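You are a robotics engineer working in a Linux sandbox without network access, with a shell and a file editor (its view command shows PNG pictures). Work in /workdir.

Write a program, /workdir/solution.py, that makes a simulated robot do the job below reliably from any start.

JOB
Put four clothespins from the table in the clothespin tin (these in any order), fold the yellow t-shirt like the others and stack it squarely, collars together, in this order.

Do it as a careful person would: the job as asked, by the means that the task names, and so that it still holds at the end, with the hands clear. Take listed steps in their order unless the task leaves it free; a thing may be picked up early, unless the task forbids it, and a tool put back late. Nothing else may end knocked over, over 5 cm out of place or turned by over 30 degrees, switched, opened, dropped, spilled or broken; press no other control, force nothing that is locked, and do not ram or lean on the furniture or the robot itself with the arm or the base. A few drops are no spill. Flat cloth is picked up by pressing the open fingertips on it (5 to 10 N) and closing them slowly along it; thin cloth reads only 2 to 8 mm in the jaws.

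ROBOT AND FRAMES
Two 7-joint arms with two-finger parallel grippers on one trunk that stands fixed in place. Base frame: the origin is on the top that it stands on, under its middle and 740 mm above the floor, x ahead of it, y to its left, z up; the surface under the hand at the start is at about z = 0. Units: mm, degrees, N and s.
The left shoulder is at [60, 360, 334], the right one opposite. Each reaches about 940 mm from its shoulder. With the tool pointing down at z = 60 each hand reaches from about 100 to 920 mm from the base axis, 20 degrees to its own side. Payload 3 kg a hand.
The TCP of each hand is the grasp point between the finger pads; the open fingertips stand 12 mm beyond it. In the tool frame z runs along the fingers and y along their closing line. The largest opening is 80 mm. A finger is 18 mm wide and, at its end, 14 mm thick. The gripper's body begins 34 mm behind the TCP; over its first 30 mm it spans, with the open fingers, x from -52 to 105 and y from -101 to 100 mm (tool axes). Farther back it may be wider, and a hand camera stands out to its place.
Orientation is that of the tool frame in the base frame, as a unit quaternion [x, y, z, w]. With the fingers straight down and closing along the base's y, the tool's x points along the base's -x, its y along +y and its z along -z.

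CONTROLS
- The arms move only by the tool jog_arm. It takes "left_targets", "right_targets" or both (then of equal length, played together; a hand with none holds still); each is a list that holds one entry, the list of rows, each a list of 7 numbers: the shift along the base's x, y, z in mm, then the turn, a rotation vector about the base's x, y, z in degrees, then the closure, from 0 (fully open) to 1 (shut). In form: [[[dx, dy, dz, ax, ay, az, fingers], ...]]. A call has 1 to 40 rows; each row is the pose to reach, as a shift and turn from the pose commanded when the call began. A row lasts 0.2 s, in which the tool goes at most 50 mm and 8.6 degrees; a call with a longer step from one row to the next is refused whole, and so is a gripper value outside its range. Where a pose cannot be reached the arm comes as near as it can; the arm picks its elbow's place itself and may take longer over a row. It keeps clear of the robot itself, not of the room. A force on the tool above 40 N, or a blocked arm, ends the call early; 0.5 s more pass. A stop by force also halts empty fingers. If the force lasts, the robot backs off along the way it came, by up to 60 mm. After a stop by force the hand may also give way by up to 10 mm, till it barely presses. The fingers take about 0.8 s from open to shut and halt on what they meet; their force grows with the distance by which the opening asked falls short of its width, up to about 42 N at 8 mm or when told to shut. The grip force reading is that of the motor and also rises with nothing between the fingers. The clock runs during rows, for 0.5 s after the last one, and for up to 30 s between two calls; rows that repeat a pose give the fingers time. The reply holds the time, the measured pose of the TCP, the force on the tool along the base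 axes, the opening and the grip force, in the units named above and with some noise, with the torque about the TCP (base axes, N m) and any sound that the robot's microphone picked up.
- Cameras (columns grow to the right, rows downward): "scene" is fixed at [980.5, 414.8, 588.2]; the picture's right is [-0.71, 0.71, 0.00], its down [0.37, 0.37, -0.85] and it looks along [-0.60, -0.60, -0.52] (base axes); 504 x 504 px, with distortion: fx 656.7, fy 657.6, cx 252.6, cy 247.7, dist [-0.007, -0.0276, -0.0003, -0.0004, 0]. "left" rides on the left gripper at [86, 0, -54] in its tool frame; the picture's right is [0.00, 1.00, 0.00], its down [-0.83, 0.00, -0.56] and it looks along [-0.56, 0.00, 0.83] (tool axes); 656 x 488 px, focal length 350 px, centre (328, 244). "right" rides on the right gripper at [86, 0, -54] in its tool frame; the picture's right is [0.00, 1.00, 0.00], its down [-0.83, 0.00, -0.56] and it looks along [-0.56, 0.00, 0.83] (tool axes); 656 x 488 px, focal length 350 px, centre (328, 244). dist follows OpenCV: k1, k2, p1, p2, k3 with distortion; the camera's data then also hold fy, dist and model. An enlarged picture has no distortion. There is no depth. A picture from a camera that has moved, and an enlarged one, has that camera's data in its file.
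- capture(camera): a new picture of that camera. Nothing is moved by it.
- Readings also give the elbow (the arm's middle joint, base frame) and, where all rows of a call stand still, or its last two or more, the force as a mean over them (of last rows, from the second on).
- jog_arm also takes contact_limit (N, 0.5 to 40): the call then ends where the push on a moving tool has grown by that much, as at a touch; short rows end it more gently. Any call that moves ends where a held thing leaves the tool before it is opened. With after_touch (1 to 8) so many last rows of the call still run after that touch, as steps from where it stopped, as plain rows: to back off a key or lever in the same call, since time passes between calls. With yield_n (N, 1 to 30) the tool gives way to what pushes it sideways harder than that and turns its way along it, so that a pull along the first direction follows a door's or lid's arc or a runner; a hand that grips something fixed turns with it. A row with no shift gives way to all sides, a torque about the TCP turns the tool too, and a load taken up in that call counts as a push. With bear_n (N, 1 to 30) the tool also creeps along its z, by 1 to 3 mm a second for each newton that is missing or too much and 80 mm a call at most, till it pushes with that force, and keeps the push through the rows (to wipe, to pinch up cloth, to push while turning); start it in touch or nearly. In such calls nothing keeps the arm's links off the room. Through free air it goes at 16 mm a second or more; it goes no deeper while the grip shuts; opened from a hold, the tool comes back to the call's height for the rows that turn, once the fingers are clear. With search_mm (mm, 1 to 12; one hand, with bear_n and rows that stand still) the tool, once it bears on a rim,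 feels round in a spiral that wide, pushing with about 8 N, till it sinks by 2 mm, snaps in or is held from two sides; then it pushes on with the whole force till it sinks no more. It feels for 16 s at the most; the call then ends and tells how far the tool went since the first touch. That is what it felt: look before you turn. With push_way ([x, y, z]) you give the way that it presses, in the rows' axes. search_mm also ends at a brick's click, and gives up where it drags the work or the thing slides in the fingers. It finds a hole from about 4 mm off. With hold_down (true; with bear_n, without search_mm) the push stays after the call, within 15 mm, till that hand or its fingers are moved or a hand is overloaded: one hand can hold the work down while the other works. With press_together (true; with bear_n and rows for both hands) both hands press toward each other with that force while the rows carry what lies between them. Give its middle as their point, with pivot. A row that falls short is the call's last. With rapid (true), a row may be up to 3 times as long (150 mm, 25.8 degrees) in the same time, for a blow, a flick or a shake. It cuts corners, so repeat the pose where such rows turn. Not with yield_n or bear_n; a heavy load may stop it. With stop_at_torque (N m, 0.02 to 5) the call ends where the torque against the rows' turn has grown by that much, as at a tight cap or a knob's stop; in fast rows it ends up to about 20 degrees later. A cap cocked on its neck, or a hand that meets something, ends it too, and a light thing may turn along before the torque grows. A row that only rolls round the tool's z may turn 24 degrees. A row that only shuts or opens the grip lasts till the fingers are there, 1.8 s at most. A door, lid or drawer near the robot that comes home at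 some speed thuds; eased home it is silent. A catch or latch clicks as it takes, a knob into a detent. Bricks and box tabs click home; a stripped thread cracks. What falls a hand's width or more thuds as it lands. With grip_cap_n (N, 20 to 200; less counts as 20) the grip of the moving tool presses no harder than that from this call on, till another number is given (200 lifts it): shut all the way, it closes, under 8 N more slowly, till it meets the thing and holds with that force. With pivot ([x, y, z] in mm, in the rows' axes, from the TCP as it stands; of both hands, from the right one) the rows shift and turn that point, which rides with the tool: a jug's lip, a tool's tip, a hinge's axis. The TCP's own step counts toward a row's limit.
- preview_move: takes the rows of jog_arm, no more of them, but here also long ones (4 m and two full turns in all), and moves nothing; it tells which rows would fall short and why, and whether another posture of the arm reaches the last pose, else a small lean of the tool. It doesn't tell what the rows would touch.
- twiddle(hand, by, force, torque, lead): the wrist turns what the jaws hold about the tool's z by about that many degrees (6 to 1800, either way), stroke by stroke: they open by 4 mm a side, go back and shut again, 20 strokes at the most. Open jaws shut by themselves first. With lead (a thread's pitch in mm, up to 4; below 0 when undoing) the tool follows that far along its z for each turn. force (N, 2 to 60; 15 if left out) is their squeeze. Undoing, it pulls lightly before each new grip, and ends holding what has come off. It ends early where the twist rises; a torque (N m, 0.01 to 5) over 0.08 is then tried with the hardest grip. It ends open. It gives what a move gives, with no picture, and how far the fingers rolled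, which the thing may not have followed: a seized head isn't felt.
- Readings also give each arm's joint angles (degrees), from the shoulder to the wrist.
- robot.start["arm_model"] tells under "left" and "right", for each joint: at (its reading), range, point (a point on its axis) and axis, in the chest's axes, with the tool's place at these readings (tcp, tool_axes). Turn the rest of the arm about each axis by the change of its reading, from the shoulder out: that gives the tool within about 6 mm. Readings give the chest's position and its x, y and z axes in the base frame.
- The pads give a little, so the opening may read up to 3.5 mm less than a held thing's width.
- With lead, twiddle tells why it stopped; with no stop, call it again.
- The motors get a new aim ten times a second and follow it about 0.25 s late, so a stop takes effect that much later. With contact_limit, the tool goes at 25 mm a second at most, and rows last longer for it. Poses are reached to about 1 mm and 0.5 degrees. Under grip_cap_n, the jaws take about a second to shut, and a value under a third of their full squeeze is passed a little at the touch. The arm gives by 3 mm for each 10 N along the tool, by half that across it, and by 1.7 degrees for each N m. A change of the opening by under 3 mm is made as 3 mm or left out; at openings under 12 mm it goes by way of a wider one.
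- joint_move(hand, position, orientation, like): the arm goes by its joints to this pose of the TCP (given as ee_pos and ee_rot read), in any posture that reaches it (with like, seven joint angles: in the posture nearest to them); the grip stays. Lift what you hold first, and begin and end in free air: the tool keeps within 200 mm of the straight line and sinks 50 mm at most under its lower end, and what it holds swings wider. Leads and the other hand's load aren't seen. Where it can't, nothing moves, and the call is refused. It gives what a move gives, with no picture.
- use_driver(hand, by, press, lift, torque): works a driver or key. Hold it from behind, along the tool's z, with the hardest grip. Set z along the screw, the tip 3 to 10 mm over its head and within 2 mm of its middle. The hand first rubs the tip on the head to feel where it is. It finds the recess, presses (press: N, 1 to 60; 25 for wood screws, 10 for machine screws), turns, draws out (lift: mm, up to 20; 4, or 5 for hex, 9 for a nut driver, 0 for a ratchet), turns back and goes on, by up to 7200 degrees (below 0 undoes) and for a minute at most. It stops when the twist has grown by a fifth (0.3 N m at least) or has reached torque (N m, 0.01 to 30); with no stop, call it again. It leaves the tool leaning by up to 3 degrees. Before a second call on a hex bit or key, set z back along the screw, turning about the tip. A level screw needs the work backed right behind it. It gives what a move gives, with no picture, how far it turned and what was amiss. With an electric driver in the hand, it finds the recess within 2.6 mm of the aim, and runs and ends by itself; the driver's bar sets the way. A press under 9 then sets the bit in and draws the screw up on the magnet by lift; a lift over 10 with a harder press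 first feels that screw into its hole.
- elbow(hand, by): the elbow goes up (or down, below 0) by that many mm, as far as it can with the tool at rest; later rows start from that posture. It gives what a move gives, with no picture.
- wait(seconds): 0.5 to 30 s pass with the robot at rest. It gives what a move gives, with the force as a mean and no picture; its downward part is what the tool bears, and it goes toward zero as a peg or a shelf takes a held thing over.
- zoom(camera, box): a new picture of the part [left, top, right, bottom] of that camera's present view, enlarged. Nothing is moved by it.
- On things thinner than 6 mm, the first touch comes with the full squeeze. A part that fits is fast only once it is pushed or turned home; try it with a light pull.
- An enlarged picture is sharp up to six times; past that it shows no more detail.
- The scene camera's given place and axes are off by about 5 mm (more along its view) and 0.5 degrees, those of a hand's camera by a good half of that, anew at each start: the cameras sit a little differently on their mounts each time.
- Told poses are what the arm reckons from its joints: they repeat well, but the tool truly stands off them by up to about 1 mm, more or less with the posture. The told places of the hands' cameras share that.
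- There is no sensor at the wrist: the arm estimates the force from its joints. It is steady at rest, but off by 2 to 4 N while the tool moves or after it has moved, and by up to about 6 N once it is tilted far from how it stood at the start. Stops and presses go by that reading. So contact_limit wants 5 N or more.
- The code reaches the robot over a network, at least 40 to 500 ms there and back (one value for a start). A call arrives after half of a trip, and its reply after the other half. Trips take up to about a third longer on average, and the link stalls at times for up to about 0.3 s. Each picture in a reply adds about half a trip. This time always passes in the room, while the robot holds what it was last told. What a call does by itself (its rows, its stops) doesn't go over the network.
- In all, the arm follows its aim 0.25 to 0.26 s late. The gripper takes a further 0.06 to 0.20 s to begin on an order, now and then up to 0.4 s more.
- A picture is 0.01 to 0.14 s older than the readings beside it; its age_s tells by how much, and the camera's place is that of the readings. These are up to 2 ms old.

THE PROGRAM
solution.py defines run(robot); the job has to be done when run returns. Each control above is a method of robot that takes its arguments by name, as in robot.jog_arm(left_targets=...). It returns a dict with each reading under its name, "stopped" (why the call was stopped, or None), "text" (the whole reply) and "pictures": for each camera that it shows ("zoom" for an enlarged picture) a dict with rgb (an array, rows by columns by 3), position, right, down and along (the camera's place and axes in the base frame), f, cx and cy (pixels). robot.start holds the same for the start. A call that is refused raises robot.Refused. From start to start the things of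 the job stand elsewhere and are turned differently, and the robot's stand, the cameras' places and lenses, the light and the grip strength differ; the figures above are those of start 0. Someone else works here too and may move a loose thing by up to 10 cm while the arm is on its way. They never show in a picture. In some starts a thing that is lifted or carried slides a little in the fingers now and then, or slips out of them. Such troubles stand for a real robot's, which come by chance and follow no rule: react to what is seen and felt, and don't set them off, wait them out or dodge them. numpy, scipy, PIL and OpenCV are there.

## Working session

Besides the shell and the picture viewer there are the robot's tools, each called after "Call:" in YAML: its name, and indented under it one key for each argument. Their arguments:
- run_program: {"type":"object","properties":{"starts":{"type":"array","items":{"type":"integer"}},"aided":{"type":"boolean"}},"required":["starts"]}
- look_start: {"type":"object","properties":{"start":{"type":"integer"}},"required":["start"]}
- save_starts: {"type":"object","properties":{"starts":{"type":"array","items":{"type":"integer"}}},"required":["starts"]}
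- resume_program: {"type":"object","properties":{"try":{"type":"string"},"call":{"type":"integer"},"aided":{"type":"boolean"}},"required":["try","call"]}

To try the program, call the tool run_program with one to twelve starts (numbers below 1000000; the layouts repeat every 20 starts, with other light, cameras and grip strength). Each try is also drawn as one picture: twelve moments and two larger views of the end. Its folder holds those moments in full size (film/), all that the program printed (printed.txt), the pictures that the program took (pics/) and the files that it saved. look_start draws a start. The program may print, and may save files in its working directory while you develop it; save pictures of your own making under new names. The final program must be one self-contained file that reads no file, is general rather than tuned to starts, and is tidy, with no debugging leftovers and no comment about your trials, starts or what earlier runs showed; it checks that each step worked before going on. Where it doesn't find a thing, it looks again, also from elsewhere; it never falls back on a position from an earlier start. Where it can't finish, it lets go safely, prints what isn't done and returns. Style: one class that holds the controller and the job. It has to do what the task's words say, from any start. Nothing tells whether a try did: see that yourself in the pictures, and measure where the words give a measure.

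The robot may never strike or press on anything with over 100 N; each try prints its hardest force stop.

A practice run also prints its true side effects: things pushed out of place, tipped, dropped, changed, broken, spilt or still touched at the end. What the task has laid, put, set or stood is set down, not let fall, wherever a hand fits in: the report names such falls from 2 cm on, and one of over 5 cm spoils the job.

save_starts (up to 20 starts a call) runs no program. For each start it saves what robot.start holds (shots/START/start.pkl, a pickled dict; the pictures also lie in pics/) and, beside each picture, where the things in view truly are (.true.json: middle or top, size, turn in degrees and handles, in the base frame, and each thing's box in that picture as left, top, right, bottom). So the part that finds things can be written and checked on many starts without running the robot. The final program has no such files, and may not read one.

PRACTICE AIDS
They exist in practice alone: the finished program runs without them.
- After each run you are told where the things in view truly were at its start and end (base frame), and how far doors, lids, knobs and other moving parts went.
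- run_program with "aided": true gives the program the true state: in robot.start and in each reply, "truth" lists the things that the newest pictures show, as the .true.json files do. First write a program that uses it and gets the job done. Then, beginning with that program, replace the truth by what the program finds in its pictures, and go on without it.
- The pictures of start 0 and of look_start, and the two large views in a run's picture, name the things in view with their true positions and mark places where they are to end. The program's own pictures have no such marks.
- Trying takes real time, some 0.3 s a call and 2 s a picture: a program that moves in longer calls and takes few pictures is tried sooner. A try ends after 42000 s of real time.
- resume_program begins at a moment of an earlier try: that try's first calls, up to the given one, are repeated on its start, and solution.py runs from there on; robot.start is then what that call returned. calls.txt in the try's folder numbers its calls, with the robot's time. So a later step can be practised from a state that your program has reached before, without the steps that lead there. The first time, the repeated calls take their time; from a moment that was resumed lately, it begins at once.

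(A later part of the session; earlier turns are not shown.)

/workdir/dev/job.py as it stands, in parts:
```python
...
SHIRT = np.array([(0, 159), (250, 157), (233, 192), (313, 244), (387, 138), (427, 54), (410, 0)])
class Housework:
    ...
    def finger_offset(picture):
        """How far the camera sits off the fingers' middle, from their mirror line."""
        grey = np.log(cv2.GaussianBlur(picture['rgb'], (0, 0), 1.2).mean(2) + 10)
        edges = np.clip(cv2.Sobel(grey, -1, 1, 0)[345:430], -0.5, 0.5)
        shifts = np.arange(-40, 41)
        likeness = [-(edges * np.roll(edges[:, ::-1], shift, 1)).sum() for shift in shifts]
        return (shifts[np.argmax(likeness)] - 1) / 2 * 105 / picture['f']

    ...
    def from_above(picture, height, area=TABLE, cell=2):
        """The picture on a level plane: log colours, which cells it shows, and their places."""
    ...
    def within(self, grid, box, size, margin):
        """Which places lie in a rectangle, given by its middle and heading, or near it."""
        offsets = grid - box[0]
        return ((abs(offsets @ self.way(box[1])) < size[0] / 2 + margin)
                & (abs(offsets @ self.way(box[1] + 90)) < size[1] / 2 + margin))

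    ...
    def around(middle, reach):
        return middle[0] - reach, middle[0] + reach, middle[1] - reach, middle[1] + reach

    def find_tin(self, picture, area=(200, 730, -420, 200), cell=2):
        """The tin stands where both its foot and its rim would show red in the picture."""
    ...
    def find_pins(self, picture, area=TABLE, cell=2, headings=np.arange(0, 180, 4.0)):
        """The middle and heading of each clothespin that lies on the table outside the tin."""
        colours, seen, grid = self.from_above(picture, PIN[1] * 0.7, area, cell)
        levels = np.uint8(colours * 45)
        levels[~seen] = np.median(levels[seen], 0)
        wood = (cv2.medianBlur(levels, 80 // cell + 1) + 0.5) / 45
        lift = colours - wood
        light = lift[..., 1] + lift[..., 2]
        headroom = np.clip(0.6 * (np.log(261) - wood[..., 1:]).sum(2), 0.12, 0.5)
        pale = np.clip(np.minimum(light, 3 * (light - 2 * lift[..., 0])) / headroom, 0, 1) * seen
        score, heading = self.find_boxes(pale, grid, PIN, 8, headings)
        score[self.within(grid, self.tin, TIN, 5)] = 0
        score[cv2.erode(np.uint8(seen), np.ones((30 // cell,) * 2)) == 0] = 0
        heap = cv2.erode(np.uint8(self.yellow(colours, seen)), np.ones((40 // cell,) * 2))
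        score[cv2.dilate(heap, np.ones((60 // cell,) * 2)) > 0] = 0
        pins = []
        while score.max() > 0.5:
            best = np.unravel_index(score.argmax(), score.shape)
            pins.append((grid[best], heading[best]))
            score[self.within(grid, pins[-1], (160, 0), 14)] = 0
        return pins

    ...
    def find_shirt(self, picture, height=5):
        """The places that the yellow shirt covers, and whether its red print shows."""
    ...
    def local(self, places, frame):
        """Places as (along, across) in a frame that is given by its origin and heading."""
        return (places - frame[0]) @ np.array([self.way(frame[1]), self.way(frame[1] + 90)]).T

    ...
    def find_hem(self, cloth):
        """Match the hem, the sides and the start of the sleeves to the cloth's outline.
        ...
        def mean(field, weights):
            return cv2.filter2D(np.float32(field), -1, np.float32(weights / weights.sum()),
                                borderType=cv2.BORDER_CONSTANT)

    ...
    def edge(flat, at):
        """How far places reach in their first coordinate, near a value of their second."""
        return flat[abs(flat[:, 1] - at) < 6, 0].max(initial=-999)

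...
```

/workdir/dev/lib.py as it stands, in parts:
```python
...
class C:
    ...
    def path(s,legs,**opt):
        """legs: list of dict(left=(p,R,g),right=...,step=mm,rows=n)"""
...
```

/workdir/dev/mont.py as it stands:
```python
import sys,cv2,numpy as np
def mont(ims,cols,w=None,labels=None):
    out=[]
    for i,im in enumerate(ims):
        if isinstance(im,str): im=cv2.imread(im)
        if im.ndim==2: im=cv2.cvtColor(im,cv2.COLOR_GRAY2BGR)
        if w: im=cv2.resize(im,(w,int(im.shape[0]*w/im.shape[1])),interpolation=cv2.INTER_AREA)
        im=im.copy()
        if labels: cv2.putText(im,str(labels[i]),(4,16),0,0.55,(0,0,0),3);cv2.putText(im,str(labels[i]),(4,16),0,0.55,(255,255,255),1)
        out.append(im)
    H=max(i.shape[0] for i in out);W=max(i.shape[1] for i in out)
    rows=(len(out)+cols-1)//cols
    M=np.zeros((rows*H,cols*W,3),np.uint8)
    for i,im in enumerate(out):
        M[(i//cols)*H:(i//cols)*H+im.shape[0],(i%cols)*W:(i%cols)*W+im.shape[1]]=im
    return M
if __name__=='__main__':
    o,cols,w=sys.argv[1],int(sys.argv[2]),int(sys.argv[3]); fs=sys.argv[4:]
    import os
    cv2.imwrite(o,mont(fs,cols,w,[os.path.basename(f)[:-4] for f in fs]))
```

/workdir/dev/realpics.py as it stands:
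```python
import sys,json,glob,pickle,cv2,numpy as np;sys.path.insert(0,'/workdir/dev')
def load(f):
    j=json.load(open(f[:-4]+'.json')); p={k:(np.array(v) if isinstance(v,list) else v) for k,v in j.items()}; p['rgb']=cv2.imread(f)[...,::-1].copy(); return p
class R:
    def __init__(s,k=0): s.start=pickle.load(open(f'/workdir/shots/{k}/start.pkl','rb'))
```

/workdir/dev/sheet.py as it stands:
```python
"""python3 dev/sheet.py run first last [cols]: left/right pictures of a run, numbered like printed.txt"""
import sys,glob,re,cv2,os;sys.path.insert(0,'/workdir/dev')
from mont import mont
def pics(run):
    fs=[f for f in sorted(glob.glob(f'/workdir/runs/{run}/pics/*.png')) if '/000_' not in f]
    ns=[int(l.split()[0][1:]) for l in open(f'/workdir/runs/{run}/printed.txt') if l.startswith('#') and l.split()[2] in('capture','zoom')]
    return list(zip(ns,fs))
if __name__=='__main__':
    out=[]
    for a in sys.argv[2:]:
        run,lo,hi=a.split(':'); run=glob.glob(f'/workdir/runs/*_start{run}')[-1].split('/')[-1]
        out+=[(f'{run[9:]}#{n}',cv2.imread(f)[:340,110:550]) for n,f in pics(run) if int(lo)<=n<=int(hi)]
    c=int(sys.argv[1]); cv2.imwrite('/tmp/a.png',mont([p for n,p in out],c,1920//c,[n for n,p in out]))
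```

```bash
cd /workdir; grep -n "passed its limit at 47" -B4 runs/012_start67/printed.txt | cut -c1-330 | head -14; echo; sed -n '/^#143 /,/^#147 /p' runs/013_start88/printed.txt | cut -c1-260; echo; sed -n '/^#209 /,/^#216 /p' runs/013_start88/printed.txt | cut -c1-230; python3 - <<'E'
import re,glob
# forces right after two-hand pinches, by posture
for run in sorted(glob.glob('/workdir/runs/01[23]_*')):
    for l in open(run+'/printed.txt'):
        if l.startswith('#') and 'bear_n' in l:
            for h,p,F,j in re.findall(r' ([LR])\[([^\]]*)\] w[\d.]+ F\[([^\]]*)\] j\[([^\]]*)',l):
                F=[float(v) for v in F.split()]
                if abs(F[2]-7.5)>3.6: print(run[-11:],l.split()[0],h,p,F,j)
E
```

```text
112-SHIRT up True rect [492.  10.] 180 [436. 440.] 0.74
113-HEM (array([272.,   0.]), np.float64(-2.0)) 1.08 [-15.   6.  13.] area 141852
114-#103 pinch jog_arm real26 t=240.2 18r  L[300. 137.  20.] w34.5 F[-1. -1. -0.] j[ 32.  18.   0. 162. -44.   0. -14.] R[ 299. -135.   20.] w36.8 F[-2. -1. -0.] j[ 35.  17.  -1. 163. -38.  -0. -18.]  
115-#104 pinch jog_arm real248 t=249.2 6r {'bear_n': 7} L[300. 138.  14.] w4.3 F[-3.  7. 26.] j[ 36.  19.  -4. 162. -46.  -1. -12.] R[ 299. -135.   15.] w3.8 F[ 0. -3.  9.] j[ 37.  19.  -4. 162. -39.  -2. -16.]  
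116:#105 hang jog_arm real16 t=249.8 11r  L[300. 138.  15.] w4.3 F[-0.  0.  2.] j[ 36.  19.  -4. 162. -46.  -2. -12.] R[ 300. -135.   15.] w3.8 F[-1. -3.  8.] j[ 37.  19.  -4. 162. -39.  -2. -16.] stopped in row 1 (left hand): the force on the tool passed its limit at 47 N (the readings are from after the stop); the commanded po
117:Spreading the shirt: a move fell short: stopped in row 1 (left hand): the force on the tool passed its limit at 47 N (the readings are from after the stop); the commanded pose is now the measured one

#143 overview capture real2 
SHIRT up True rect [474. -13.] 174 [372. 353.] 0.79
HEM (array([298.,  23.]), np.float64(-1.0)) 0.84 [69. 39. 23.] area 103348
#144 pinch jog_arm real22 t=372.8 18r  L[323. 160.  19.] w37.1 F[-1. -0. -1.] j[ 17.  17.  13. 158. -51.  16. -11.] R[ 318. -110.   20.] w35.4 F[ 0. -4. -2.] j[  5.  22.  31. 152. -55.  23.  -1.]  stops so far: 2, the hardest at 65 N
#145 pinch jog_arm real39 t=374.4 8r {'bear_n': 8} L[325. 162.  15.] w28.9 F[-0. -1.  2.] j[ 18.  18.  11. 157. -54.  15.  -8.] R[ 319. -111.   16.] w28.9 F[ 0. -3. -1.] j[  6.  23.  29. 152. -58.  22.   1.] stopped in row 4 (right hand): the force on the tool
#146 hang jog_arm real21 t=377.4 10r  L[450. 136. 430.] w0.0 F[ 0. -0. -1.] j[ 12. -21.  16. 125.   6.  75. -65.] R[ 450. -137.  429.] w0.0 F[-1. -2. -3.] j[ -9. -24.  33. 125.  14.  76. -72.]  stops so far: 3, the hardest at 65 N
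#147 hang jog_arm real4 t=379.1 1r {'contact_limit': 5} L[450. 165. 430.] w0.0 F[ 0. -1. -1.] j[ 11. -23.  13. 128.   5.  75. -68.] R[ 450. -164.  430.] w0.0 F[ 1. -1. -2.] j[ -9. -26.  30. 127.  13.  77. -75.]  stops so far: 3, the hardest at 65 N

#209 overview capture real2 
SHIRT up False rect [495. -67.] 170 [393. 238.] 0.83
#210 pinch jog_arm real15 t=574.4 21r  L[604. 310. 239.] w34.3 F[ 1. -1.  1.] j[ -40.    9.   48.  126.  -21.   48. -148.] R[ 445. -287.  209.] w34.0 F[-1. -4. -2.] j[-13. -21.  28. 162.  11.  27.   8.]  stops so far: 4, the harde
#211 pinch jog_arm real25 t=578.5 14r  L[613.   6.  20.] w34.3 F[-0. -1.  0.] j[   2.   53.   33.   98.  -40.   42. -136.] R[342.  64.  20.] w37.1 F[-0. -4. -3.] j[-86. -35. 150. 134.  22.  14.  60.]  stops so far: 4, the hardest 
#212 pinch jog_arm real123 t=582.5 8r {'bear_n': 8} L[615.   6.  15.] w4.8 F[-0. -0.  8.] j[   2.   54.   33.   97.  -41.   42. -136.] R[344.  66.  15.] w4.1 F[-5. -7. 20.] j[-86. -36. 150. 134.  23.  13.  59.]  stops so far: 4, t
#213 hang jog_arm real137 t=586.5 16r  L[449. 139. 426.] w4.4 F[ 0. -1. -1.] j[-16. -27.  38. 126.  17.  77. -75.] R[ 450. -140.  425.] w3.7 F[-1. -0. -1.] j[-84.  38. 128. 125. -30.  82. -35.]  stops so far: 4, the hardest at 65 
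#214 lay jog_arm real201 t=592.7 24r  L[296. 137.  23.] w4.4 F[ 0. -0. -0.] j[ 16.  18.  12. 160. -62.   5.   1.] R[ 295. -138.   23.] w3.7 F[ 0. -2. -2.] j[-24.  29.  48. 157. -82.  21.  12.]  stops so far: 4, the hardest at 65 N
#215 release jog_arm real59 t=596.6 4r  L[294. 139. 107.] w34.3 F[-0. -1. -1.] j[ -9. -12.  61. 169.  32.  19. -68.] R[ 294. -138.  106.] w33.7 F[ 1. -1. -4.] j[-74.  16. 105. 167. -44.  23. -17.]  stops so far: 4, the hardest at 
#216 withdraw jog_arm real8 t=599.0 8r  L[480. 380. 270.] w34.3 F[-1. -1. -0.] j[-36. -20.  33. 147.  14.  51. -74.] R[ 481. -381.  270.] w33.7 F[ 1. -1. -2.] j[-114.   42.  114.  144.  -43.   64.  -30.]  stops so far: 4, the hard
012_start60 #173 L 660.  90.  25. [2.0, 0.0, 3.0]   7.  47.  19.  99. -23.  37. -54.
012_start60 #173 R 657. -56.  24. [1.0, 1.0, 1.0]  18.  47.  10.  97. -12.  37. -55.
012_start61 #114 L 673.  76.  20. [-1.0, 1.0, 3.0]   4.  52.  24.  93. -29.  41. -48.
012_start61 #114 R 674. -71.  21. [2.0, 3.0, 2.0]  21.  49.   5.  94.  -6.  38. -61.
012_start61 #131 L 471.  60.  26. [0.0, 2.0, 3.0]   8.  32.  24. 132. -34.  22. -31.
012_start61 #131 R 469. -87.  28. [2.0, 4.0, 3.0]  26.  27.   6. 137. -10.  17. -48.
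012_start61 #134 L 458.  59.  27. [0.0, 1.0, 2.0]   9.  31.  24. 134. -34.  22. -29.
012_start61 #134 R 457. -87.  28. [2.0, 3.0, 2.0]  26.  26.   7. 138. -11.  16. -46.
012_start64 #117 L 677.  77.  20. [1.0, 1.0, 3.0]   6.  51.  20.  93. -25.  40. -47.
012_start64 #117 R 687. -69.  22. [-0.0, -2.0, 1.0]  19.  50.   6.  90.  -7.  40. -65.
012_start64 #120 L 664.  77.  22. [2.0, 1.0, 1.0]   6.  49.  20.  96. -24.  38. -46.
012_start64 #120 R 675. -69.  24. [-0.0, -2.0, 1.0]  19.  48.   7.  94.  -9.  38. -63.
012_start64 #191 R 677. -50.  22. [1.0, -4.0, 2.0]  20.  50.   8.  90.  -9.  40. -60.
012_start64 #194 L 660.  96.  20. [1.0, 1.0, 3.0]   5.  48.  20.  99. -25.  37. -49.
012_start64 #194 R 665. -50.  24. [-1.0, -1.0, 2.0]  20.  49.   8.  93. -10.  39. -59.
012_start64 #211 L 453.  86.  26. [2.0, 0.0, 3.0]   8.  29.  22. 137. -33.  19. -30.
012_start64 #211 R 455. -59.  27. [-1.0, -2.0, 2.0]  26.  28.   9. 136. -15.  18. -43.
012_start67 #87 L 406.  86.  16. [-3.0, 2.0, 20.0]  30.  27.   6. 151.  -6.  -9. -11.
012_start67 #104 L 300. 138.  14. [-3.0, 7.0, 26.0]  36.  19.  -4. 162. -46.  -1. -12.
012_start67 #114 L 282. 133.  14. [0.0, -1.0, 3.0]  26.  20.   5. 160. -66.   2.   8.
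012_start67 #114 R  293. -140.   15. [0.0, 1.0, 2.0]  37.  18.  -4. 163. -46.  -2. -13.
012_start67 #147 L 647.  98.  24. [0.0, -0.0, 0.0]   7.  45.  18. 103. -22.  35. -54.
012_start67 #147 R 642. -49.  23. [1.0, -0.0, -1.0]  22.  46.   6.  99.  -8.  36. -54.
012_start67 #164 R 412. -66.  26. [3.0, 1.0, 3.0]  31.  24.   6. 143. -12.  13. -42.
012_start69 #100 R 295. 144.  15. [1.0, 1.0, 2.0]  39.  38.  23. 122. -32.  26.  85.
012_start69 #138 L 676.  66.  22. [-0.0, -1.0, 1.0]   6.  52.  23.  92. -27.  42. -49.
012_start69 #138 R 677. -80.  24. [2.0, -0.0, 2.0]  18.  48.   7.  95.  -8.  38. -60.
012_start69 #141 L 665.  66.  24. [-2.0, -1.0, 1.0]   6.  50.  22.  95. -27.  40. -48.
012_start69 #141 R 665. -80.  25. [1.0, -0.0, 2.0]  18.  46.   7.  98.  -9.  36. -59.
012_start72 #132 L 340. 155.  15. [2.0, -1.0, 2.0]  28.  19.   0. 160. -32.   1. -29.
012_start72 #132 R  341. -125.   15. [1.0, -0.0, 3.0]  17.  22.  12. 155. -48.   6. -15.
012_start72 #223 L 343. 137.  14. [-1.0, 1.0, 17.0]  28.  20.   3. 158. -31.   2. -31.
013_start82 #289 R  476. -146.   15. [-4.0, -1.0, 17.0]  12.  28.  11. 140. -23.  14. -80.
013_start83 #107 L 338. 154.  15. [-3.0, 1.0, 17.0]  19.  19.  12. 155. -45.  17.  -8.
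013_start83 #174 R  364. -123.   16. [-2.0, -2.0, 20.0]  15.  22.  15. 151. -47.  13. -21.
013_start83 #237 L 356. 132.  16. [1.0, 0.0, 2.0]  22.  21.  10. 152. -44.  13. -20.
013_start83 #237 R  334. -147.   17. [2.0, 0.0, 1.0]  19.  19.  13. 155. -46.  17.  -8.
013_start88 #134 R  325. -105.   15. [0.0, -1.0, 3.0]  26.  21.  12. 153. -41.  14. -12.
013_start88 #145 L 325. 162.  15. [-0.0, -1.0, 2.0]  18.  18.  11. 157. -54.  15.  -8.
013_start88 #145 R  319. -111.   16. [0.0, -3.0, -1.0]   6.  23.  29. 152. -58.  22.   1.
013_start88 #156 L 322. 163.  15. [-2.0, -0.0, 3.0]  11.  19.  18. 157. -58.  18.  -6.
013_start88 #203 R  345. -130.   15. [2.0, 0.0, 3.0]   9.  22.  22. 152. -54.  18.  -8.
013_start88 #212 R 344.  66.  15. [-5.0, -7.0, 20.0] -86. -36. 150. 134.  23.  13.  59.
013_start93 #93 L 347. 162.  16. [0.0, -1.0, 3.0]   6.  21.  22. 154. -60.  20. -13.
013_start93 #238 L 370.  76.  22. [-0.0, -1.0, 3.0]  16.  24.  18. 147. -40.  12. -18.
013_start93 #268 R 435. -75.  16. [-2.0, -3.0, 19.0]  27.  28.   8. 146.  -3.  -5. -18.
013_start93 #278 R  332. -134.   16. [0.0, -1.0, 3.0]  19.  20.  14. 154. -45.  17.  -7.
```

```bash
cd /workdir
cut -c1-135 runs/013_start85/printed.txt | sed 's/ j\[.*//; s/jog_arm //; s/real[0-9]* //' | head -90; rm -f /tmp/a.png; python3 dev/sheet.py 6 85:1:200
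```

```text
#1 survey_pins t=2.2 8r  L[480. 380. 269.] w79.9 F[1. 1. 0.]
#2 survey_pins capture 
#3 take_pin t=6.7 12r  R[ 508. -146.  106.] w30.0 F[-0.  0. -0.]
#4 take_pin capture 
#5 take_pin t=7.8 2r  R[ 509. -146.   34.] w30.0 F[-1.  0.  0.]
#6 take_pin t=9.0 1r {'contact_limit': 12} R[ 508. -146.   18.] w30.0 F[ 0. -0.  1.]
#7 take_pin t=9.9 1r {'grip_cap_n': 200} R[ 508. -146.   18.] w15.4 F[-0. -0.  0.]
#8 hover_at_tin t=11.8 6r  R[ 385. -229.  124.] w15.4 F[1. 2. 0.]
#9 hover_at_tin capture 
#10 hover_at_tin t=13.3 2r  R[ 386. -220.   76.] w15.4 F[-1.  2.  1.]
#11 put_pin t=15.6 1r {'contact_limit': 12} R[ 387. -219.   35.] w15.4 F[-1.  0.  0.]
#12 put_pin t=16.9 3r  R[ 386. -220.  101.] w22.3 F[-1. -0. -1.]
#13 take_pin t=20.7 16r  R[ 650. -225.  104.] w28.3 F[-0. -1.  0.]
#14 take_pin capture 
#15 survey_pins t=23.0 8r  L[480. 380. 270.] w79.9 F[ 0.  1. -0.]
#16 survey_pins capture 
#17 take_pin t=26.0 8r  R[ 660. -166.  105.] w28.3 F[-0.  0.  1.]
#18 take_pin capture 
#19 take_pin t=27.1 2r  R[ 657. -165.   34.] w28.3 F[-1.  1.  0.]
#20 take_pin t=28.3 1r {'contact_limit': 12} R[ 657. -166.   17.] w28.3 F[-1.  0.  1.]
#21 take_pin t=29.5 1r {'grip_cap_n': 200} R[ 657. -166.   17.] w0.0 F[-1.  0.  1.]
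#22 take_pin t=30.8 3r  R[ 656. -167.   90.] w30.0 F[-0.  1. -1.]
#23 survey_pins t=33.0 8r  L[481. 380. 270.] w79.9 F[ 0.  0. -0.]
#24 survey_pins capture 
#25 take_pin t=36.1 8r  R[ 654. -122.  105.] w30.0 F[-1.  0.  2.]
#26 take_pin capture 
#27 take_pin t=37.2 2r  R[ 652. -123.   33.] w30.0 F[0. 1. 1.]
#28 take_pin t=38.4 1r {'contact_limit': 12} R[ 652. -123.   19.] w30.0 F[-1. -0.  0.]
#29 take_pin t=39.5 1r {'grip_cap_n': 200} R[ 652. -123.   19.] w15.6 F[-1. -0.  0.]
#30 hover_at_tin t=40.9 15r  R[ 595. -146.   97.] w0.0 F[1. 0. 1.]
Clothespins: a move fell short: stopped in row 5 (right hand): the held thing left the tool; the commanded pose is now the measured one
#31 let_go t=41.9 2r  R[ 595. -145.   90.] w0.0 F[0. 0. 1.]
#32 let_go t=45.3 2r {'contact_limit': 12} R[ 594. -146.   28.] w0.0 F[-0. -0. -1.]
#33 let_go t=46.7 2r  R[ 594. -146.   31.] w24.0 F[-0. -0.  0.]
#34 let_go t=47.9 3r  L[481. 380. 270.] w79.9 F[ 0.  0. -0.]
#35 withdraw t=49.9 7r  R[ 479. -380.  270.] w24.0 F[-0. -0.  0.]
#36 survey_pins t=52.8 8r  L[480. 380. 270.] w79.9 F[ 1.  1. -1.]
#37 survey_pins capture 
#38 take_pin t=56.8 7r  R[ 628. -125.  105.] w30.0 F[ 0. -1. -1.]
#39 take_pin capture 
#40 take_pin t=57.9 2r  R[ 627. -127.   34.] w30.0 F[-1.  1.  0.]
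#41 take_pin t=59.1 1r {'contact_limit': 12} R[ 625. -126.   18.] w30.0 F[0. 0. 0.]
#42 take_pin t=60.2 1r {'grip_cap_n': 200} R[ 625. -126.   17.] w15.4 F[-1. -0. -0.]
#43 hover_at_tin t=63.4 13r  R[ 372. -231.  124.] w15.4 F[ 1. -1. -1.]
#44 hover_at_tin capture 
#45 hover_at_tin t=64.8 2r  R[ 374. -223.   76.] w15.4 F[ 0.  0. -0.]
#46 put_pin t=66.9 1r {'contact_limit': 12} R[ 374. -223.   36.] w15.4 F[-0.  0.  0.]
#47 put_pin t=68.1 3r  R[ 373. -223.  101.] w22.3 F[-0. -0. -1.]
#48 take_pin t=71.5 14r  R[ 588. -186.  104.] w28.3 F[-1.  0.  0.]
#49 take_pin capture 
#50 take_pin t=72.5 2r  R[ 584. -188.   34.] w28.3 F[-0. -1.  1.]
#51 take_pin t=73.8 1r {'contact_limit': 12} R[ 585. -187.   28.] w28.6 F[-1.  1.  1.]
#52 take_pin t=74.6 1r  R[ 584. -187.   32.] w28.3 F[-1. -0.  0.]
#53 take_pin t=75.8 1r {'contact_limit': 12} R[ 585. -187.   28.] w28.6 F[-0.  0.  2.]
#54 take_pin t=76.6 1r  R[ 585. -187.   31.] w28.3 F[ 0.  1. -0.]
#55 take_pin t=77.8 3r  R[ 585. -187.   90.] w28.3 F[-0. -0.  0.]
#56 survey_pins t=79.9 8r  L[480. 380. 270.] w79.9 F[ 0.  1. -1.]
#57 survey_pins capture 
#58 take_pin t=83.1 8r  R[ 651. -224.  105.] w28.3 F[-1.  1. -0.]
#59 take_pin capture 
#60 survey_pins t=85.4 8r  L[480. 380. 270.] w79.9 F[ 0.  1. -1.]
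#61 survey_pins capture 
#62 take_pin t=88.5 7r  R[ 588. -185.  105.] w28.3 F[0. 0. 1.]
#63 take_pin capture 
#64 take_pin t=89.6 2r  R[ 585. -187.   34.] w28.3 F[-0. -1.  0.]
#65 take_pin t=91.0 1r {'contact_limit': 12} R[ 585. -186.   28.] w28.6 F[-0. -0.  0.]
#66 take_pin t=91.7 1r  R[ 584. -186.   31.] w28.3 F[ 0.  0. -1.]
#67 take_pin t=92.7 1r {'contact_limit': 12} R[ 585. -186.   28.] w28.3 F[ 0.  1. -0.]
#68 take_pin t=93.4 1r  R[ 585. -187.   32.] w28.3 F[ 0. -0. -1.]
#69 take_pin t=94.6 3r  R[ 584. -186.   90.] w28.3 F[-0.  1. -1.]
#70 survey_pins t=96.8 8r  L[480. 380. 270.] w79.9 F[ 0.  0. -1.]
#71 survey_pins capture 
#72 take_pin t=100.2 8r  R[ 650. -224.  105.] w28.3 F[-0. -0.  1.]
#73 take_pin capture 
#74 survey_pins t=102.7 8r  L[480. 380. 270.] w79.9 F[ 0.  0. -1.]
#75 survey_pins capture 
#76 take_pin t=106.0 7r  R[ 588. -186.  106.] w28.3 F[-1. -1. -0.]
#77 take_pin capture 
#78 take_pin t=107.1 2r  R[ 584. -187.   33.] w28.3 F[-0.  0.  1.]
#79 take_pin t=108.2 1r {'contact_limit': 12} R[ 583. -187.   18.] w28.3 F[-0. -0.  1.]
#80 take_pin t=109.2 1r {'grip_cap_n': 200} R[ 583. -187.   18.] w15.4 F[-1.  0.  1.]
#81 hover_at_tin t=112.8 15r  R[ 389. -227.  126.] w15.4 F[1. 0. 0.]
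#82 hover_at_tin capture 
#83 hover_at_tin t=114.3 2r  R[ 390. -218.   76.] w15.4 F[-0. -1. -1.]
#84 put_pin t=116.3 1r {'contact_limit': 12} R[ 389. -219.   40.] w15.4 F[-1.  0.  0.]
#85 put_pin t=117.6 3r  R[ 389. -218.   99.] w22.3 F[-0. -0. -1.]
Not done: the clothespins, and the shirt after them (a clothespin could not be picked up).
#86 let_go t=118.4 1r  L[480. 380. 270.] w79.9 F[-0.  0. -1.]
#87 withdraw t=120.4 7r  R[ 480. -380.  270.] w22.3 F[-1.  1. -0.]
END 120.4
```

View /tmp/a.png

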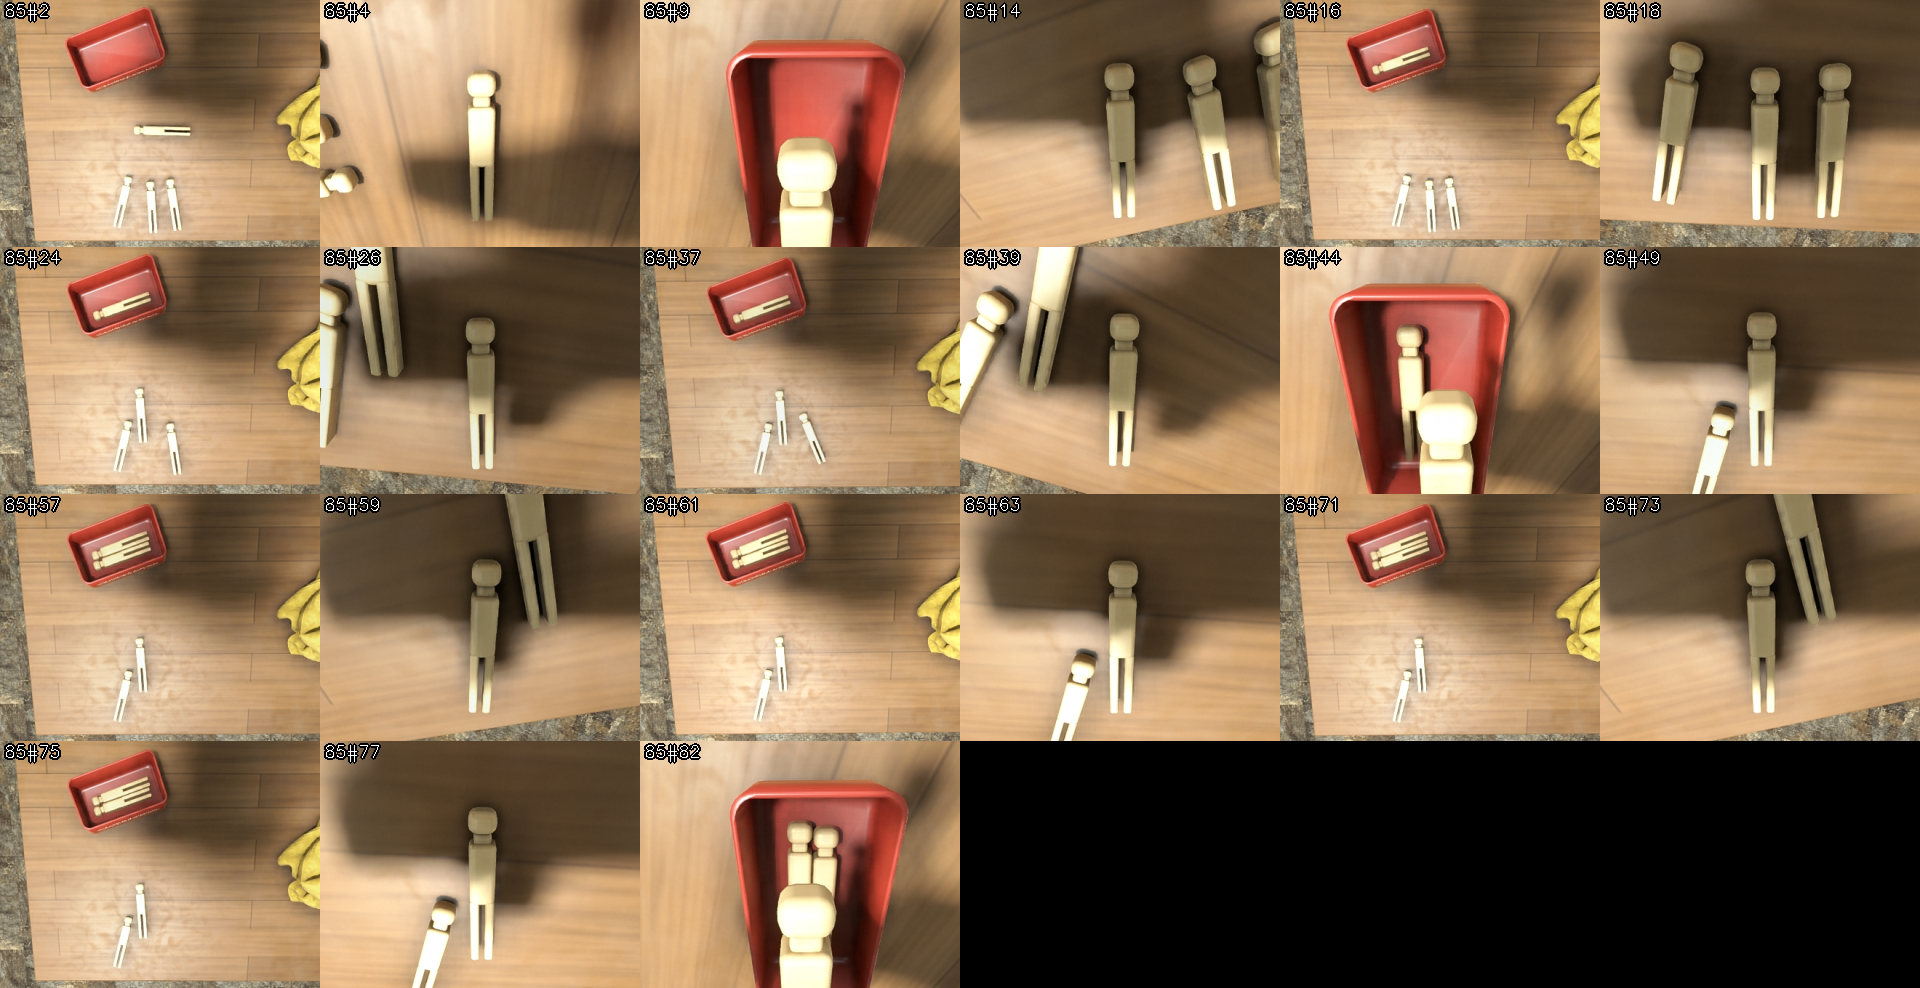

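```bash
cd /workdir; cat > /tmp/p1.py <<'E'
import sys,re,glob,cv2,numpy as np,pickle;sys.path.insert(0,'/workdir/dev')
from sheet import pics
from realpics import load
from mont import mont
G={};exec(open('/workdir/dev/job.py').read(),G);H=G['Housework']
def cases():
    out=[]
    for run in sorted(glob.glob('/workdir/runs/009_*')+glob.glob('/workdir/runs/01[23]_*')):
        name=run.split('/')[-1]; L=[l for l in open(run+'/printed.txt') if l.startswith('#')]; P=dict(pics(name))
        shift=H.finger_offset(load(run+'/pics/000_right.png'))
        for i,l in enumerate(L):
            if 'take_pin capture' in l:
                n=int(l.split()[0][1:]); p=load(P[n]); p['position']=p['position']-p['right']*shift
                at=np.array([float(v) for v in re.search(r' R\[([^\]]*)',L[i-1]).group(1).split()])
                yaw=np.degrees(np.arctan2(p['right'][1],p['right'][0]))-90
                out.append((name+'#%d'%n,p,at[:2],yaw))
    return out
if __name__=='__main__':
    h=H.__new__(H); h.tin=(np.array([0.,900]),0); ims=[];lab=[]
    keep={}
    fb=h.find_boxes
    def spy(field,*a):
        r=fb(field,*a); keep['f']=field; keep['s']=r[0].copy(); return r
    h.find_boxes=spy
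    res=[]
    for name,p,at,yaw in cases():
        f=h.find_pins(p,h.around(at,90),1,yaw+np.arange(-10,11,2.0))
        s=keep['s'][70:110,70:110].max(); f=[n for n in f if h.within(n[0],(at,yaw),(70,28),0)]
        res.append((s,name,h.local(f[0][0],(at,yaw)) if f else None,f[0][1]-yaw if f else None,keep['f'],np.uint8(np.clip(np.exp(h.from_above(p,11,h.around(at,90),1)[0])-6,0,255))[...,::-1]))
    res.sort(key=lambda r:r[0])
    print(len(res),np.round([r[0] for r in res],2))
    ok=np.array([[*r[2],r[3]] for r in res if r[2] is not None]); print('offset mean',ok.mean(0),'sd',ok.std(0),'max',abs(ok).max(0))
    for r in res[:16]: ims+= [r[5],np.uint8(r[4]*255)]; lab+=[r[1][9:],'%.2f'%r[0]]
    cv2.imwrite('/tmp/a.png',mont(ims,8,230,lab))
E
rm -f /tmp/a.png; python3 /tmp/p1.py
```

```text
93 [0.1  0.19 0.19 0.25 0.25 0.26 0.26 0.26 0.26 0.26 0.26 0.27 0.27 0.27
 0.29 0.33 0.34 0.39 0.43 0.52 0.55 0.6  0.62 0.65 0.65 0.66 0.67 0.67
 0.67 0.68 0.69 0.7  0.71 0.71 0.72 0.72 0.72 0.73 0.73 0.74 0.74 0.74
 0.75 0.75 0.75 0.75 0.75 0.76 0.76 0.76 0.76 0.76 0.77 0.77 0.77 0.77
 0.77 0.77 0.77 0.78 0.78 0.78 0.78 0.78 0.79 0.79 0.79 0.79 0.79 0.79
 0.79 0.79 0.8  0.8  0.8  0.8  0.8  0.81 0.81 0.81 0.81 0.81 0.82 0.82
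 0.82 0.82 0.82 0.82 0.83 0.83 0.83 0.84 0.84]
offset mean [0.87460666 0.33202355 0.08108108] sd [2.49560195 1.88651971 1.24939723] max [8.31947816 7.23881712 2.        ]
```

View /tmp/a.png

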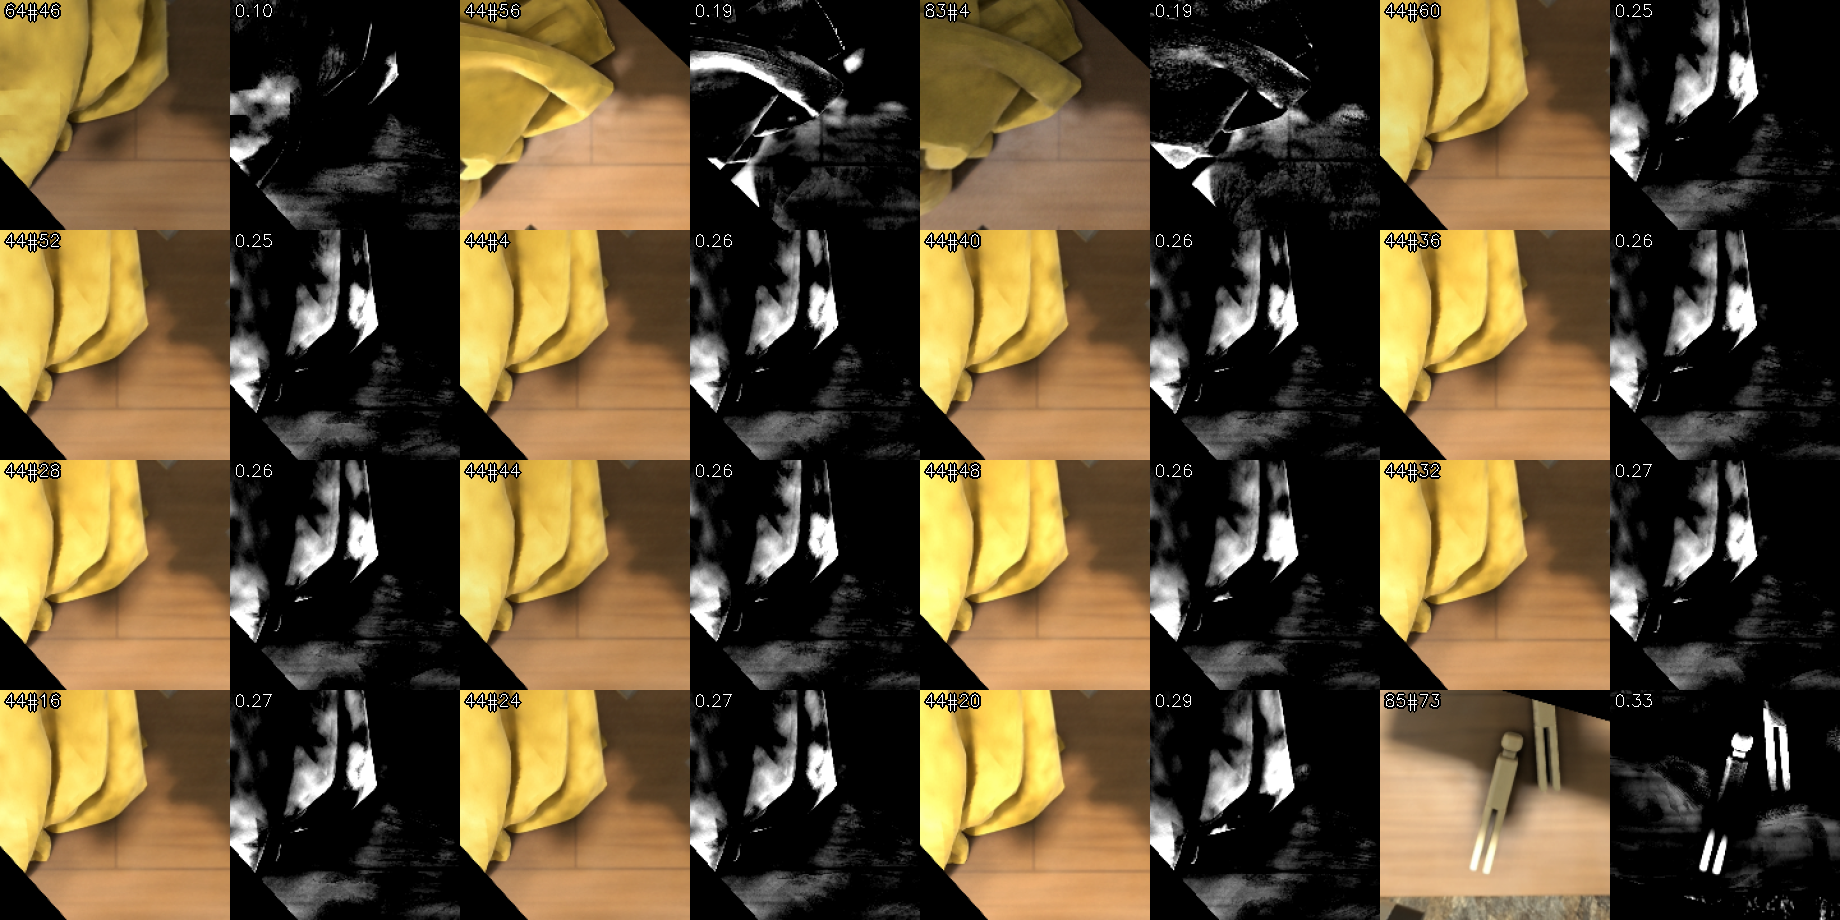

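```bash
cd /workdir; python3 - <<'E'
s=open('dev/job.py').read()
s=s.replace("""        pale = np.clip(np.minimum(light, 3 * (light - 2 * lift[..., 0])) / headroom, 0, 1) * seen
""","""        in_light = np.minimum(light, 3 * (light - 2 * lift[..., 0])) / headroom
        in_shade = (lift[..., 1] - lift[..., 0] - 0.04) / 0.08
        pale = np.clip(np.maximum(in_light, in_shade), 0, 1) * seen
""")
open('dev/job.py','w').write(s)
E
cat > /tmp/p2.py <<'E'
import sys,re,glob,cv2,numpy as np;sys.path.insert(0,'/workdir/dev')
from sheet import pics
from realpics import load
from mont import mont
def mk(f):
    G={};exec(open(f).read(),G);H=G['Housework'];h=H.__new__(H);h.tin=None
    fb=h.find_boxes
    def spy(field,*a):
        r=fb(field,*a); h.sc=r[0].copy(); h.fld=field; return r
    h.find_boxes=spy; return h
old,new=mk('/workdir/dev/job_v4.py'),mk('/workdir/dev/job.py')
files=[f for f in sorted(glob.glob('/workdir/runs/007_*/pics/002_right.png'))]
for run in sorted(glob.glob('/workdir/runs/009_*')+glob.glob('/workdir/runs/01[23]_*')):
    P=dict(pics(run.split('/')[-1])); ns=[int(l.split()[0][1:]) for l in open(run+'/printed.txt') if 'survey_pins capture' in l]
    files+=[P[ns[0]],P[ns[-1]]]
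for f in files:
    p=load(f); o=[]
    for h in (old,new):
        h.tin=None; h.tin=h.find_tin(p); pins=h.find_pins(p)
        o.append(' '.join('%.2f%s'%(h.sc[int((a[0]-130)/2),int((a[1]+404)/2)],'H' if a[1]>0 else '') for a,_ in pins))
    print(f[14:].replace('/pics',''),'|',o[0].ljust(26),'|',o[1])
E
rm -f /tmp/a.png; python3 /tmp/p1.py; python3 /tmp/p2.py
```

```text
93 [0.19 0.21 0.25 0.25 0.25 0.26 0.26 0.27 0.27 0.27 0.28 0.28 0.28 0.29
 0.29 0.34 0.43 0.47 0.53 0.56 0.58 0.62 0.65 0.65 0.66 0.67 0.69 0.69
 0.71 0.71 0.72 0.72 0.72 0.73 0.73 0.73 0.73 0.75 0.76 0.76 0.77 0.78
 0.78 0.78 0.78 0.78 0.79 0.79 0.79 0.79 0.79 0.79 0.8  0.8  0.8  0.8
 0.8  0.81 0.81 0.81 0.81 0.81 0.81 0.81 0.82 0.82 0.83 0.83 0.83 0.83
 0.83 0.83 0.83 0.83 0.83 0.84 0.84 0.84 0.84 0.84 0.85 0.85 0.85 0.85
 0.85 0.86 0.86 0.86 0.86 0.86 0.86 0.87 0.87]
offset mean [0.831629  0.3702185 0.08     ] sd [2.56744421 1.91647985 1.32423563] max [8.31947816 7.23881712 2.        ]
007_start24/002_right.png | 0.82 0.77 0.77 0.71        | 0.88 0.86 0.82 0.81 0.69
007_start25/002_right.png | 0.81 0.80 0.76 0.74        | 0.87 0.87 0.84 0.83
007_start26/002_right.png | 0.79 0.76 0.74 0.70        | 0.88 0.87 0.85 0.81 0.56
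007_start27/002_right.png | 0.83 0.73 0.71 0.66        | 0.89 0.79 0.71 0.66
007_start28/002_right.png | 0.81 0.79 0.76 0.75        | 0.89 0.87 0.87 0.86 0.57
007_start29/002_right.png | 0.80 0.74 0.69 0.69        | 0.87 0.82 0.78 0.78 0.64 0.60
007_start30/002_right.png | 0.77 0.75 0.72 0.66        | 0.85 0.81 0.80 0.74 0.64 0.63
007_start31/002_right.png | 0.81 0.80 0.77 0.73        | 0.91 0.87 0.84 0.81 0.57 0.50H
007_start32/002_right.png | 0.83 0.80 0.76 0.74        | 0.90 0.87 0.85 0.82 0.67 0.50
007_start33/002_right.png | 0.78 0.69 0.69 0.65        | 0.86 0.79 0.78 0.74
007_start35/002_right.png | 0.79 0.75 0.73 0.70        | 0.85 0.85 0.85 0.79 0.63 0.50
007_start38/002_right.png | 0.83 0.82 0.77 0.73        | 0.90 0.89 0.88 0.87 0.54
009_start41/002_right.png | 0.81 0.78 0.75 0.72        | 0.87 0.83 0.80 0.78 0.55 0.53
009_start41/054_right.png |                            | 0.57
009_start42/002_right.png | 0.77 0.76 0.75 0.71        | 0.88 0.84 0.83 0.78 0.56 0.56
009_start42/055_right.png |                            | 
009_start44/002_right.png | 0.79 0.77 0.74 0.69        | 0.87 0.85 0.84 0.79 0.67 0.55H 0.52 0.51
009_start44/072_right.png | 0.80 0.75 0.75 0.70        | 0.87 0.86 0.86 0.79 0.63 0.58 0.56H
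009_start46/002_right.png | 0.80 0.77 0.76 0.73        | 0.88 0.88 0.88 0.85 0.53
009_start46/054_right.png |                            | 0.61
009_start47/002_right.png | 0.83 0.77 0.75 0.63        | 0.91 0.88 0.87 0.85 0.61 0.51
009_start47/054_right.png |                            | 
009_start53/002_right.png | 0.78 0.72 0.70 0.68        | 0.84 0.78 0.77 0.70 0.54 0.54H
009_start53/056_right.png |                            | 0.54H
012_start60/002_right.png | 0.80 0.78 0.76 0.75        | 0.89 0.88 0.87 0.59 0.59 0.56 0.50
012_start60/055_right.png |                            | 0.57
012_start61/002_right.png | 0.78 0.70 0.68 0.64        | 0.86 0.80 0.78 0.68 0.58 0.56 0.52
012_start61/055_right.png |                            | 0.60
012_start64/002_right.png | 0.76 0.76 0.72 0.70        | 0.82 0.82 0.79 0.78 0.71 0.54H
012_start64/060_right.png |                            | 0.53H
012_start67/002_right.png | 0.81 0.76 0.75 0.74        | 0.88 0.88 0.84 0.82 0.64
012_start67/054_right.png |                            | 
012_start69/002_right.png | 0.81 0.79 0.77 0.75        | 0.91 0.88 0.87 0.87 0.59
012_start69/055_right.png |                            | 
012_start72/002_right.png | 0.81 0.75 0.75 0.70        | 0.88 0.84 0.81 0.81 0.63 0.50
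012_start72/055_right.png |                            | 
013_start82/002_right.png | 0.81 0.80 0.79 0.77        | 0.89 0.87 0.86 0.86 0.65 0.58 0.54
013_start82/065_right.png |                            | 
013_start83/002_right.png | 0.78 0.76 0.73 0.70 0.50H  | 0.86 0.84 0.79 0.78 0.63 0.62 0.55H
013_start83/061_right.png |                            | 0.52
013_start85/002_right.png | 0.75 0.72 0.70 0.68        | 0.82 0.79 0.76 0.71 0.52 0.51
013_start85/092_right.png | 0.72 0.68                  | 0.77 0.72 0.61
013_start88/002_right.png | 0.80 0.78 0.73 0.73        | 0.87 0.85 0.84 0.83 0.51
013_start88/063_right.png |                            | 
013_start93/002_right.png | 0.83 0.80 0.77 0.74        | 0.89 0.89 0.86 0.84 0.52H
013_start93/055_right.png |                            | 0.52H
013_start96/002_right.png | 0.83 0.82 0.78 0.77        | 0.90 0.89 0.88 0.87 0.56
013_start96/054_right.png |                            | 
```

```bash
cd /workdir; cat > /tmp/f1.py <<'E'
import sys,re,glob,cv2,numpy as np,pickle;sys.path.insert(0,'/workdir/dev')
from sheet import pics
from realpics import load
from mont import mont
np.set_printoptions(precision=0,suppress=True,linewidth=200)
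G={};exec(open('/workdir/dev/job.py').read(),G);H=G['Housework'];SHIRT=G['SHIRT']
h=H.__new__(H);h.tin=(np.array([365.,-347]),0)
out=[]
for run in sorted(glob.glob('/workdir/runs/01[23]_*')):
    name=run.split('/')[-1]; L=open(run+'/printed.txt').read().split('\n'); P=dict(pics(name)); shift=H.finger_offset(load(run+'/pics/000_left.png'))
    caps=[]
    for l in L:
        if l.startswith('#') and 'capture' in l: caps.append(int(l.split()[0][1:]))
        if l.startswith('REACH'):
            out.append([name,caps[-2],caps[-1],shift,P])
res=[]
for a,b in zip(out,out[1:]):
    if a[0]==b[0] and a[2]==b[1]:
        name,P=a[0],a[4]; ns=sorted(P); seq=[a[1],a[2],b[2]]+ns[ns.index(b[2])+1:][:1]; ps=[]
        for n in seq:
            p=load(P[n]); p['position']=p['position']-p['right']*a[3]; ps.append(p)
        res.append((name[9:]+'#%d'%a[1],ps))
pickle.dump(res,open('/tmp/folds.pkl','wb'))
ims=[];lab=[]
for name,ps in res:
    cloth=h.find_shirt(ps[0])[0]; fr,_=h.find_hem(cloth); flat=h.local(cloth,fr)
    ac=np.arange(-120,121,4); top=np.array([h.edge(flat,a) for a in ac])
    def mis(d):
        r=top-np.interp(abs(ac-d),*SHIRT[:2:-1].T[::-1]); c=np.polyfit(ac,r,1); return np.abs(r-np.polyval(c,ac)).mean(),d,c[0]*57
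    print(name,fr,'collar',np.round(min(map(mis,range(-40,41,2))),1),'sides',np.array([[h.edge(flat[:,::-1]*(s,1),al) for al in (30,100,170,210)] for s in (1,-1)]).tolist().__repr__()[:0],np.array([(h.edge(flat[:,::-1],al)-h.edge(flat[:,::-1]*(-1,1),al))/2 for al in (30,100,170,210)]))
    for k,z in ((0,5),(2,8),(3,15)):
        if k<len(ps):
            c=h.from_above(ps[k],z,(200,740,-260,260) if k==0 else (200,740,-150,150),2)[0]; ims.append(np.uint8(np.clip(np.exp(c)-6,0,255))[...,::-1])
    ims[-3:]=[np.hstack(ims[-3:])]; lab.append(name)
cv2.imwrite('/tmp/a.png',mont(ims,4,480,lab))
E
rm -f /tmp/a.png; python3 /tmp/f1.py; python3 - <<'E'
import json,glob,numpy as np
for k in range(20):
    fs=glob.glob(f'/workdir/shots/{k}/pics/*.true.json'); T={}
    for f in fs:
        j=json.load(open(f)); j=j if isinstance(j,list) else list(j.values())[0]
        for o in j:
            if o['name'] in('clothespin','clothespin tin'): T[(o['name'],tuple(o['middle']))]=o
    tin=[o for o in T.values() if o['name']!='clothespin']
    if not tin: continue
    t=tin[0]; a=np.radians([v for k2,v in t.items() if 'turn' in k2][0]); R=np.array([[np.cos(a),np.sin(a)],[-np.sin(a),np.cos(a)]])
    print(k,sorted(int(max(abs(R@(np.array(o['middle'][:2])-t['middle'][:2]))-(75,42))) for o in T.values() if o['name']=='clothespin')[:2],end='; ')
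E
```

```text
60#157 (array([286.,   8.]), np.float64(1.0)) collar [2. 2. 2.] sides  [-5. -2. -2. -3.]
61#98 (array([293.,  -5.]), np.float64(1.0)) collar [4. 0. 1.] sides  [ 4.  3.  0. -0.]
64#101 (array([290.,   1.]), np.float64(0.0)) collar [ 2. -4. -1.] sides  [ 1. -1. -1. -2.]
64#175 (array([291.,   6.]), np.float64(2.0)) collar [ 2. -2.  2.] sides  [-2. -1. -2. -2.]
67#131 (array([256.,   8.]), np.float64(2.0)) collar [ 1. 22. -3.] sides  [-8. -1.  5.  7.]
69#122 (array([285.,  -3.]), np.float64(-1.0)) collar [ 2. -4.  4.] sides  [0. 0. 1. 0.]
82#179 (array([267.,  -2.]), np.float64(2.0)) collar [  2. -24.   3.] sides  [ 5.  1. -4. -6.]
83#114 (array([272.,   6.]), np.float64(-3.0)) collar [ 2.  6. -0.] sides  [3. 1. 3. 3.]
83#180 (array([279.,   5.]), np.float64(-1.0)) collar [ 1.  8. -2.] sides  [-2. -4. -0.  0.]
83#243 (array([277.,   6.]), np.float64(1.0)) collar [ 1. -2.  2.] sides  [-2. -1. -2. -2.]
83#308 (array([277.,   1.]), np.float64(0.0)) collar [1. 0. 2.] sides  [-1.  0.  0. -1.]
88#220 (array([270.,   5.]), np.float64(2.0)) collar [ 2. 18. -0.] sides  [ 1.  4.  8. 10.]
93#99 (array([268.,  -6.]), np.float64(2.0)) collar [  2. -22.   1.] sides  [ 6.  1. -2. -4.]
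93#210 (array([273.,  -9.]), np.float64(2.0)) collar [  2. -12.   4.] sides  [ 4.  3. -2. -3.]
93#284 (array([272.,   2.]), np.float64(2.0)) collar [1. 6. 2.] sides  [1. 2. 3. 2.]
96#95 (array([263.,   3.]), np.float64(2.0)) collar [ 2. -6.  2.] sides  [-3. -2. -1. -2.]Traceback (most recent call last):
  File "<stdin>", line 6, in <module>
TypeError: 'float' object is not iterable
```

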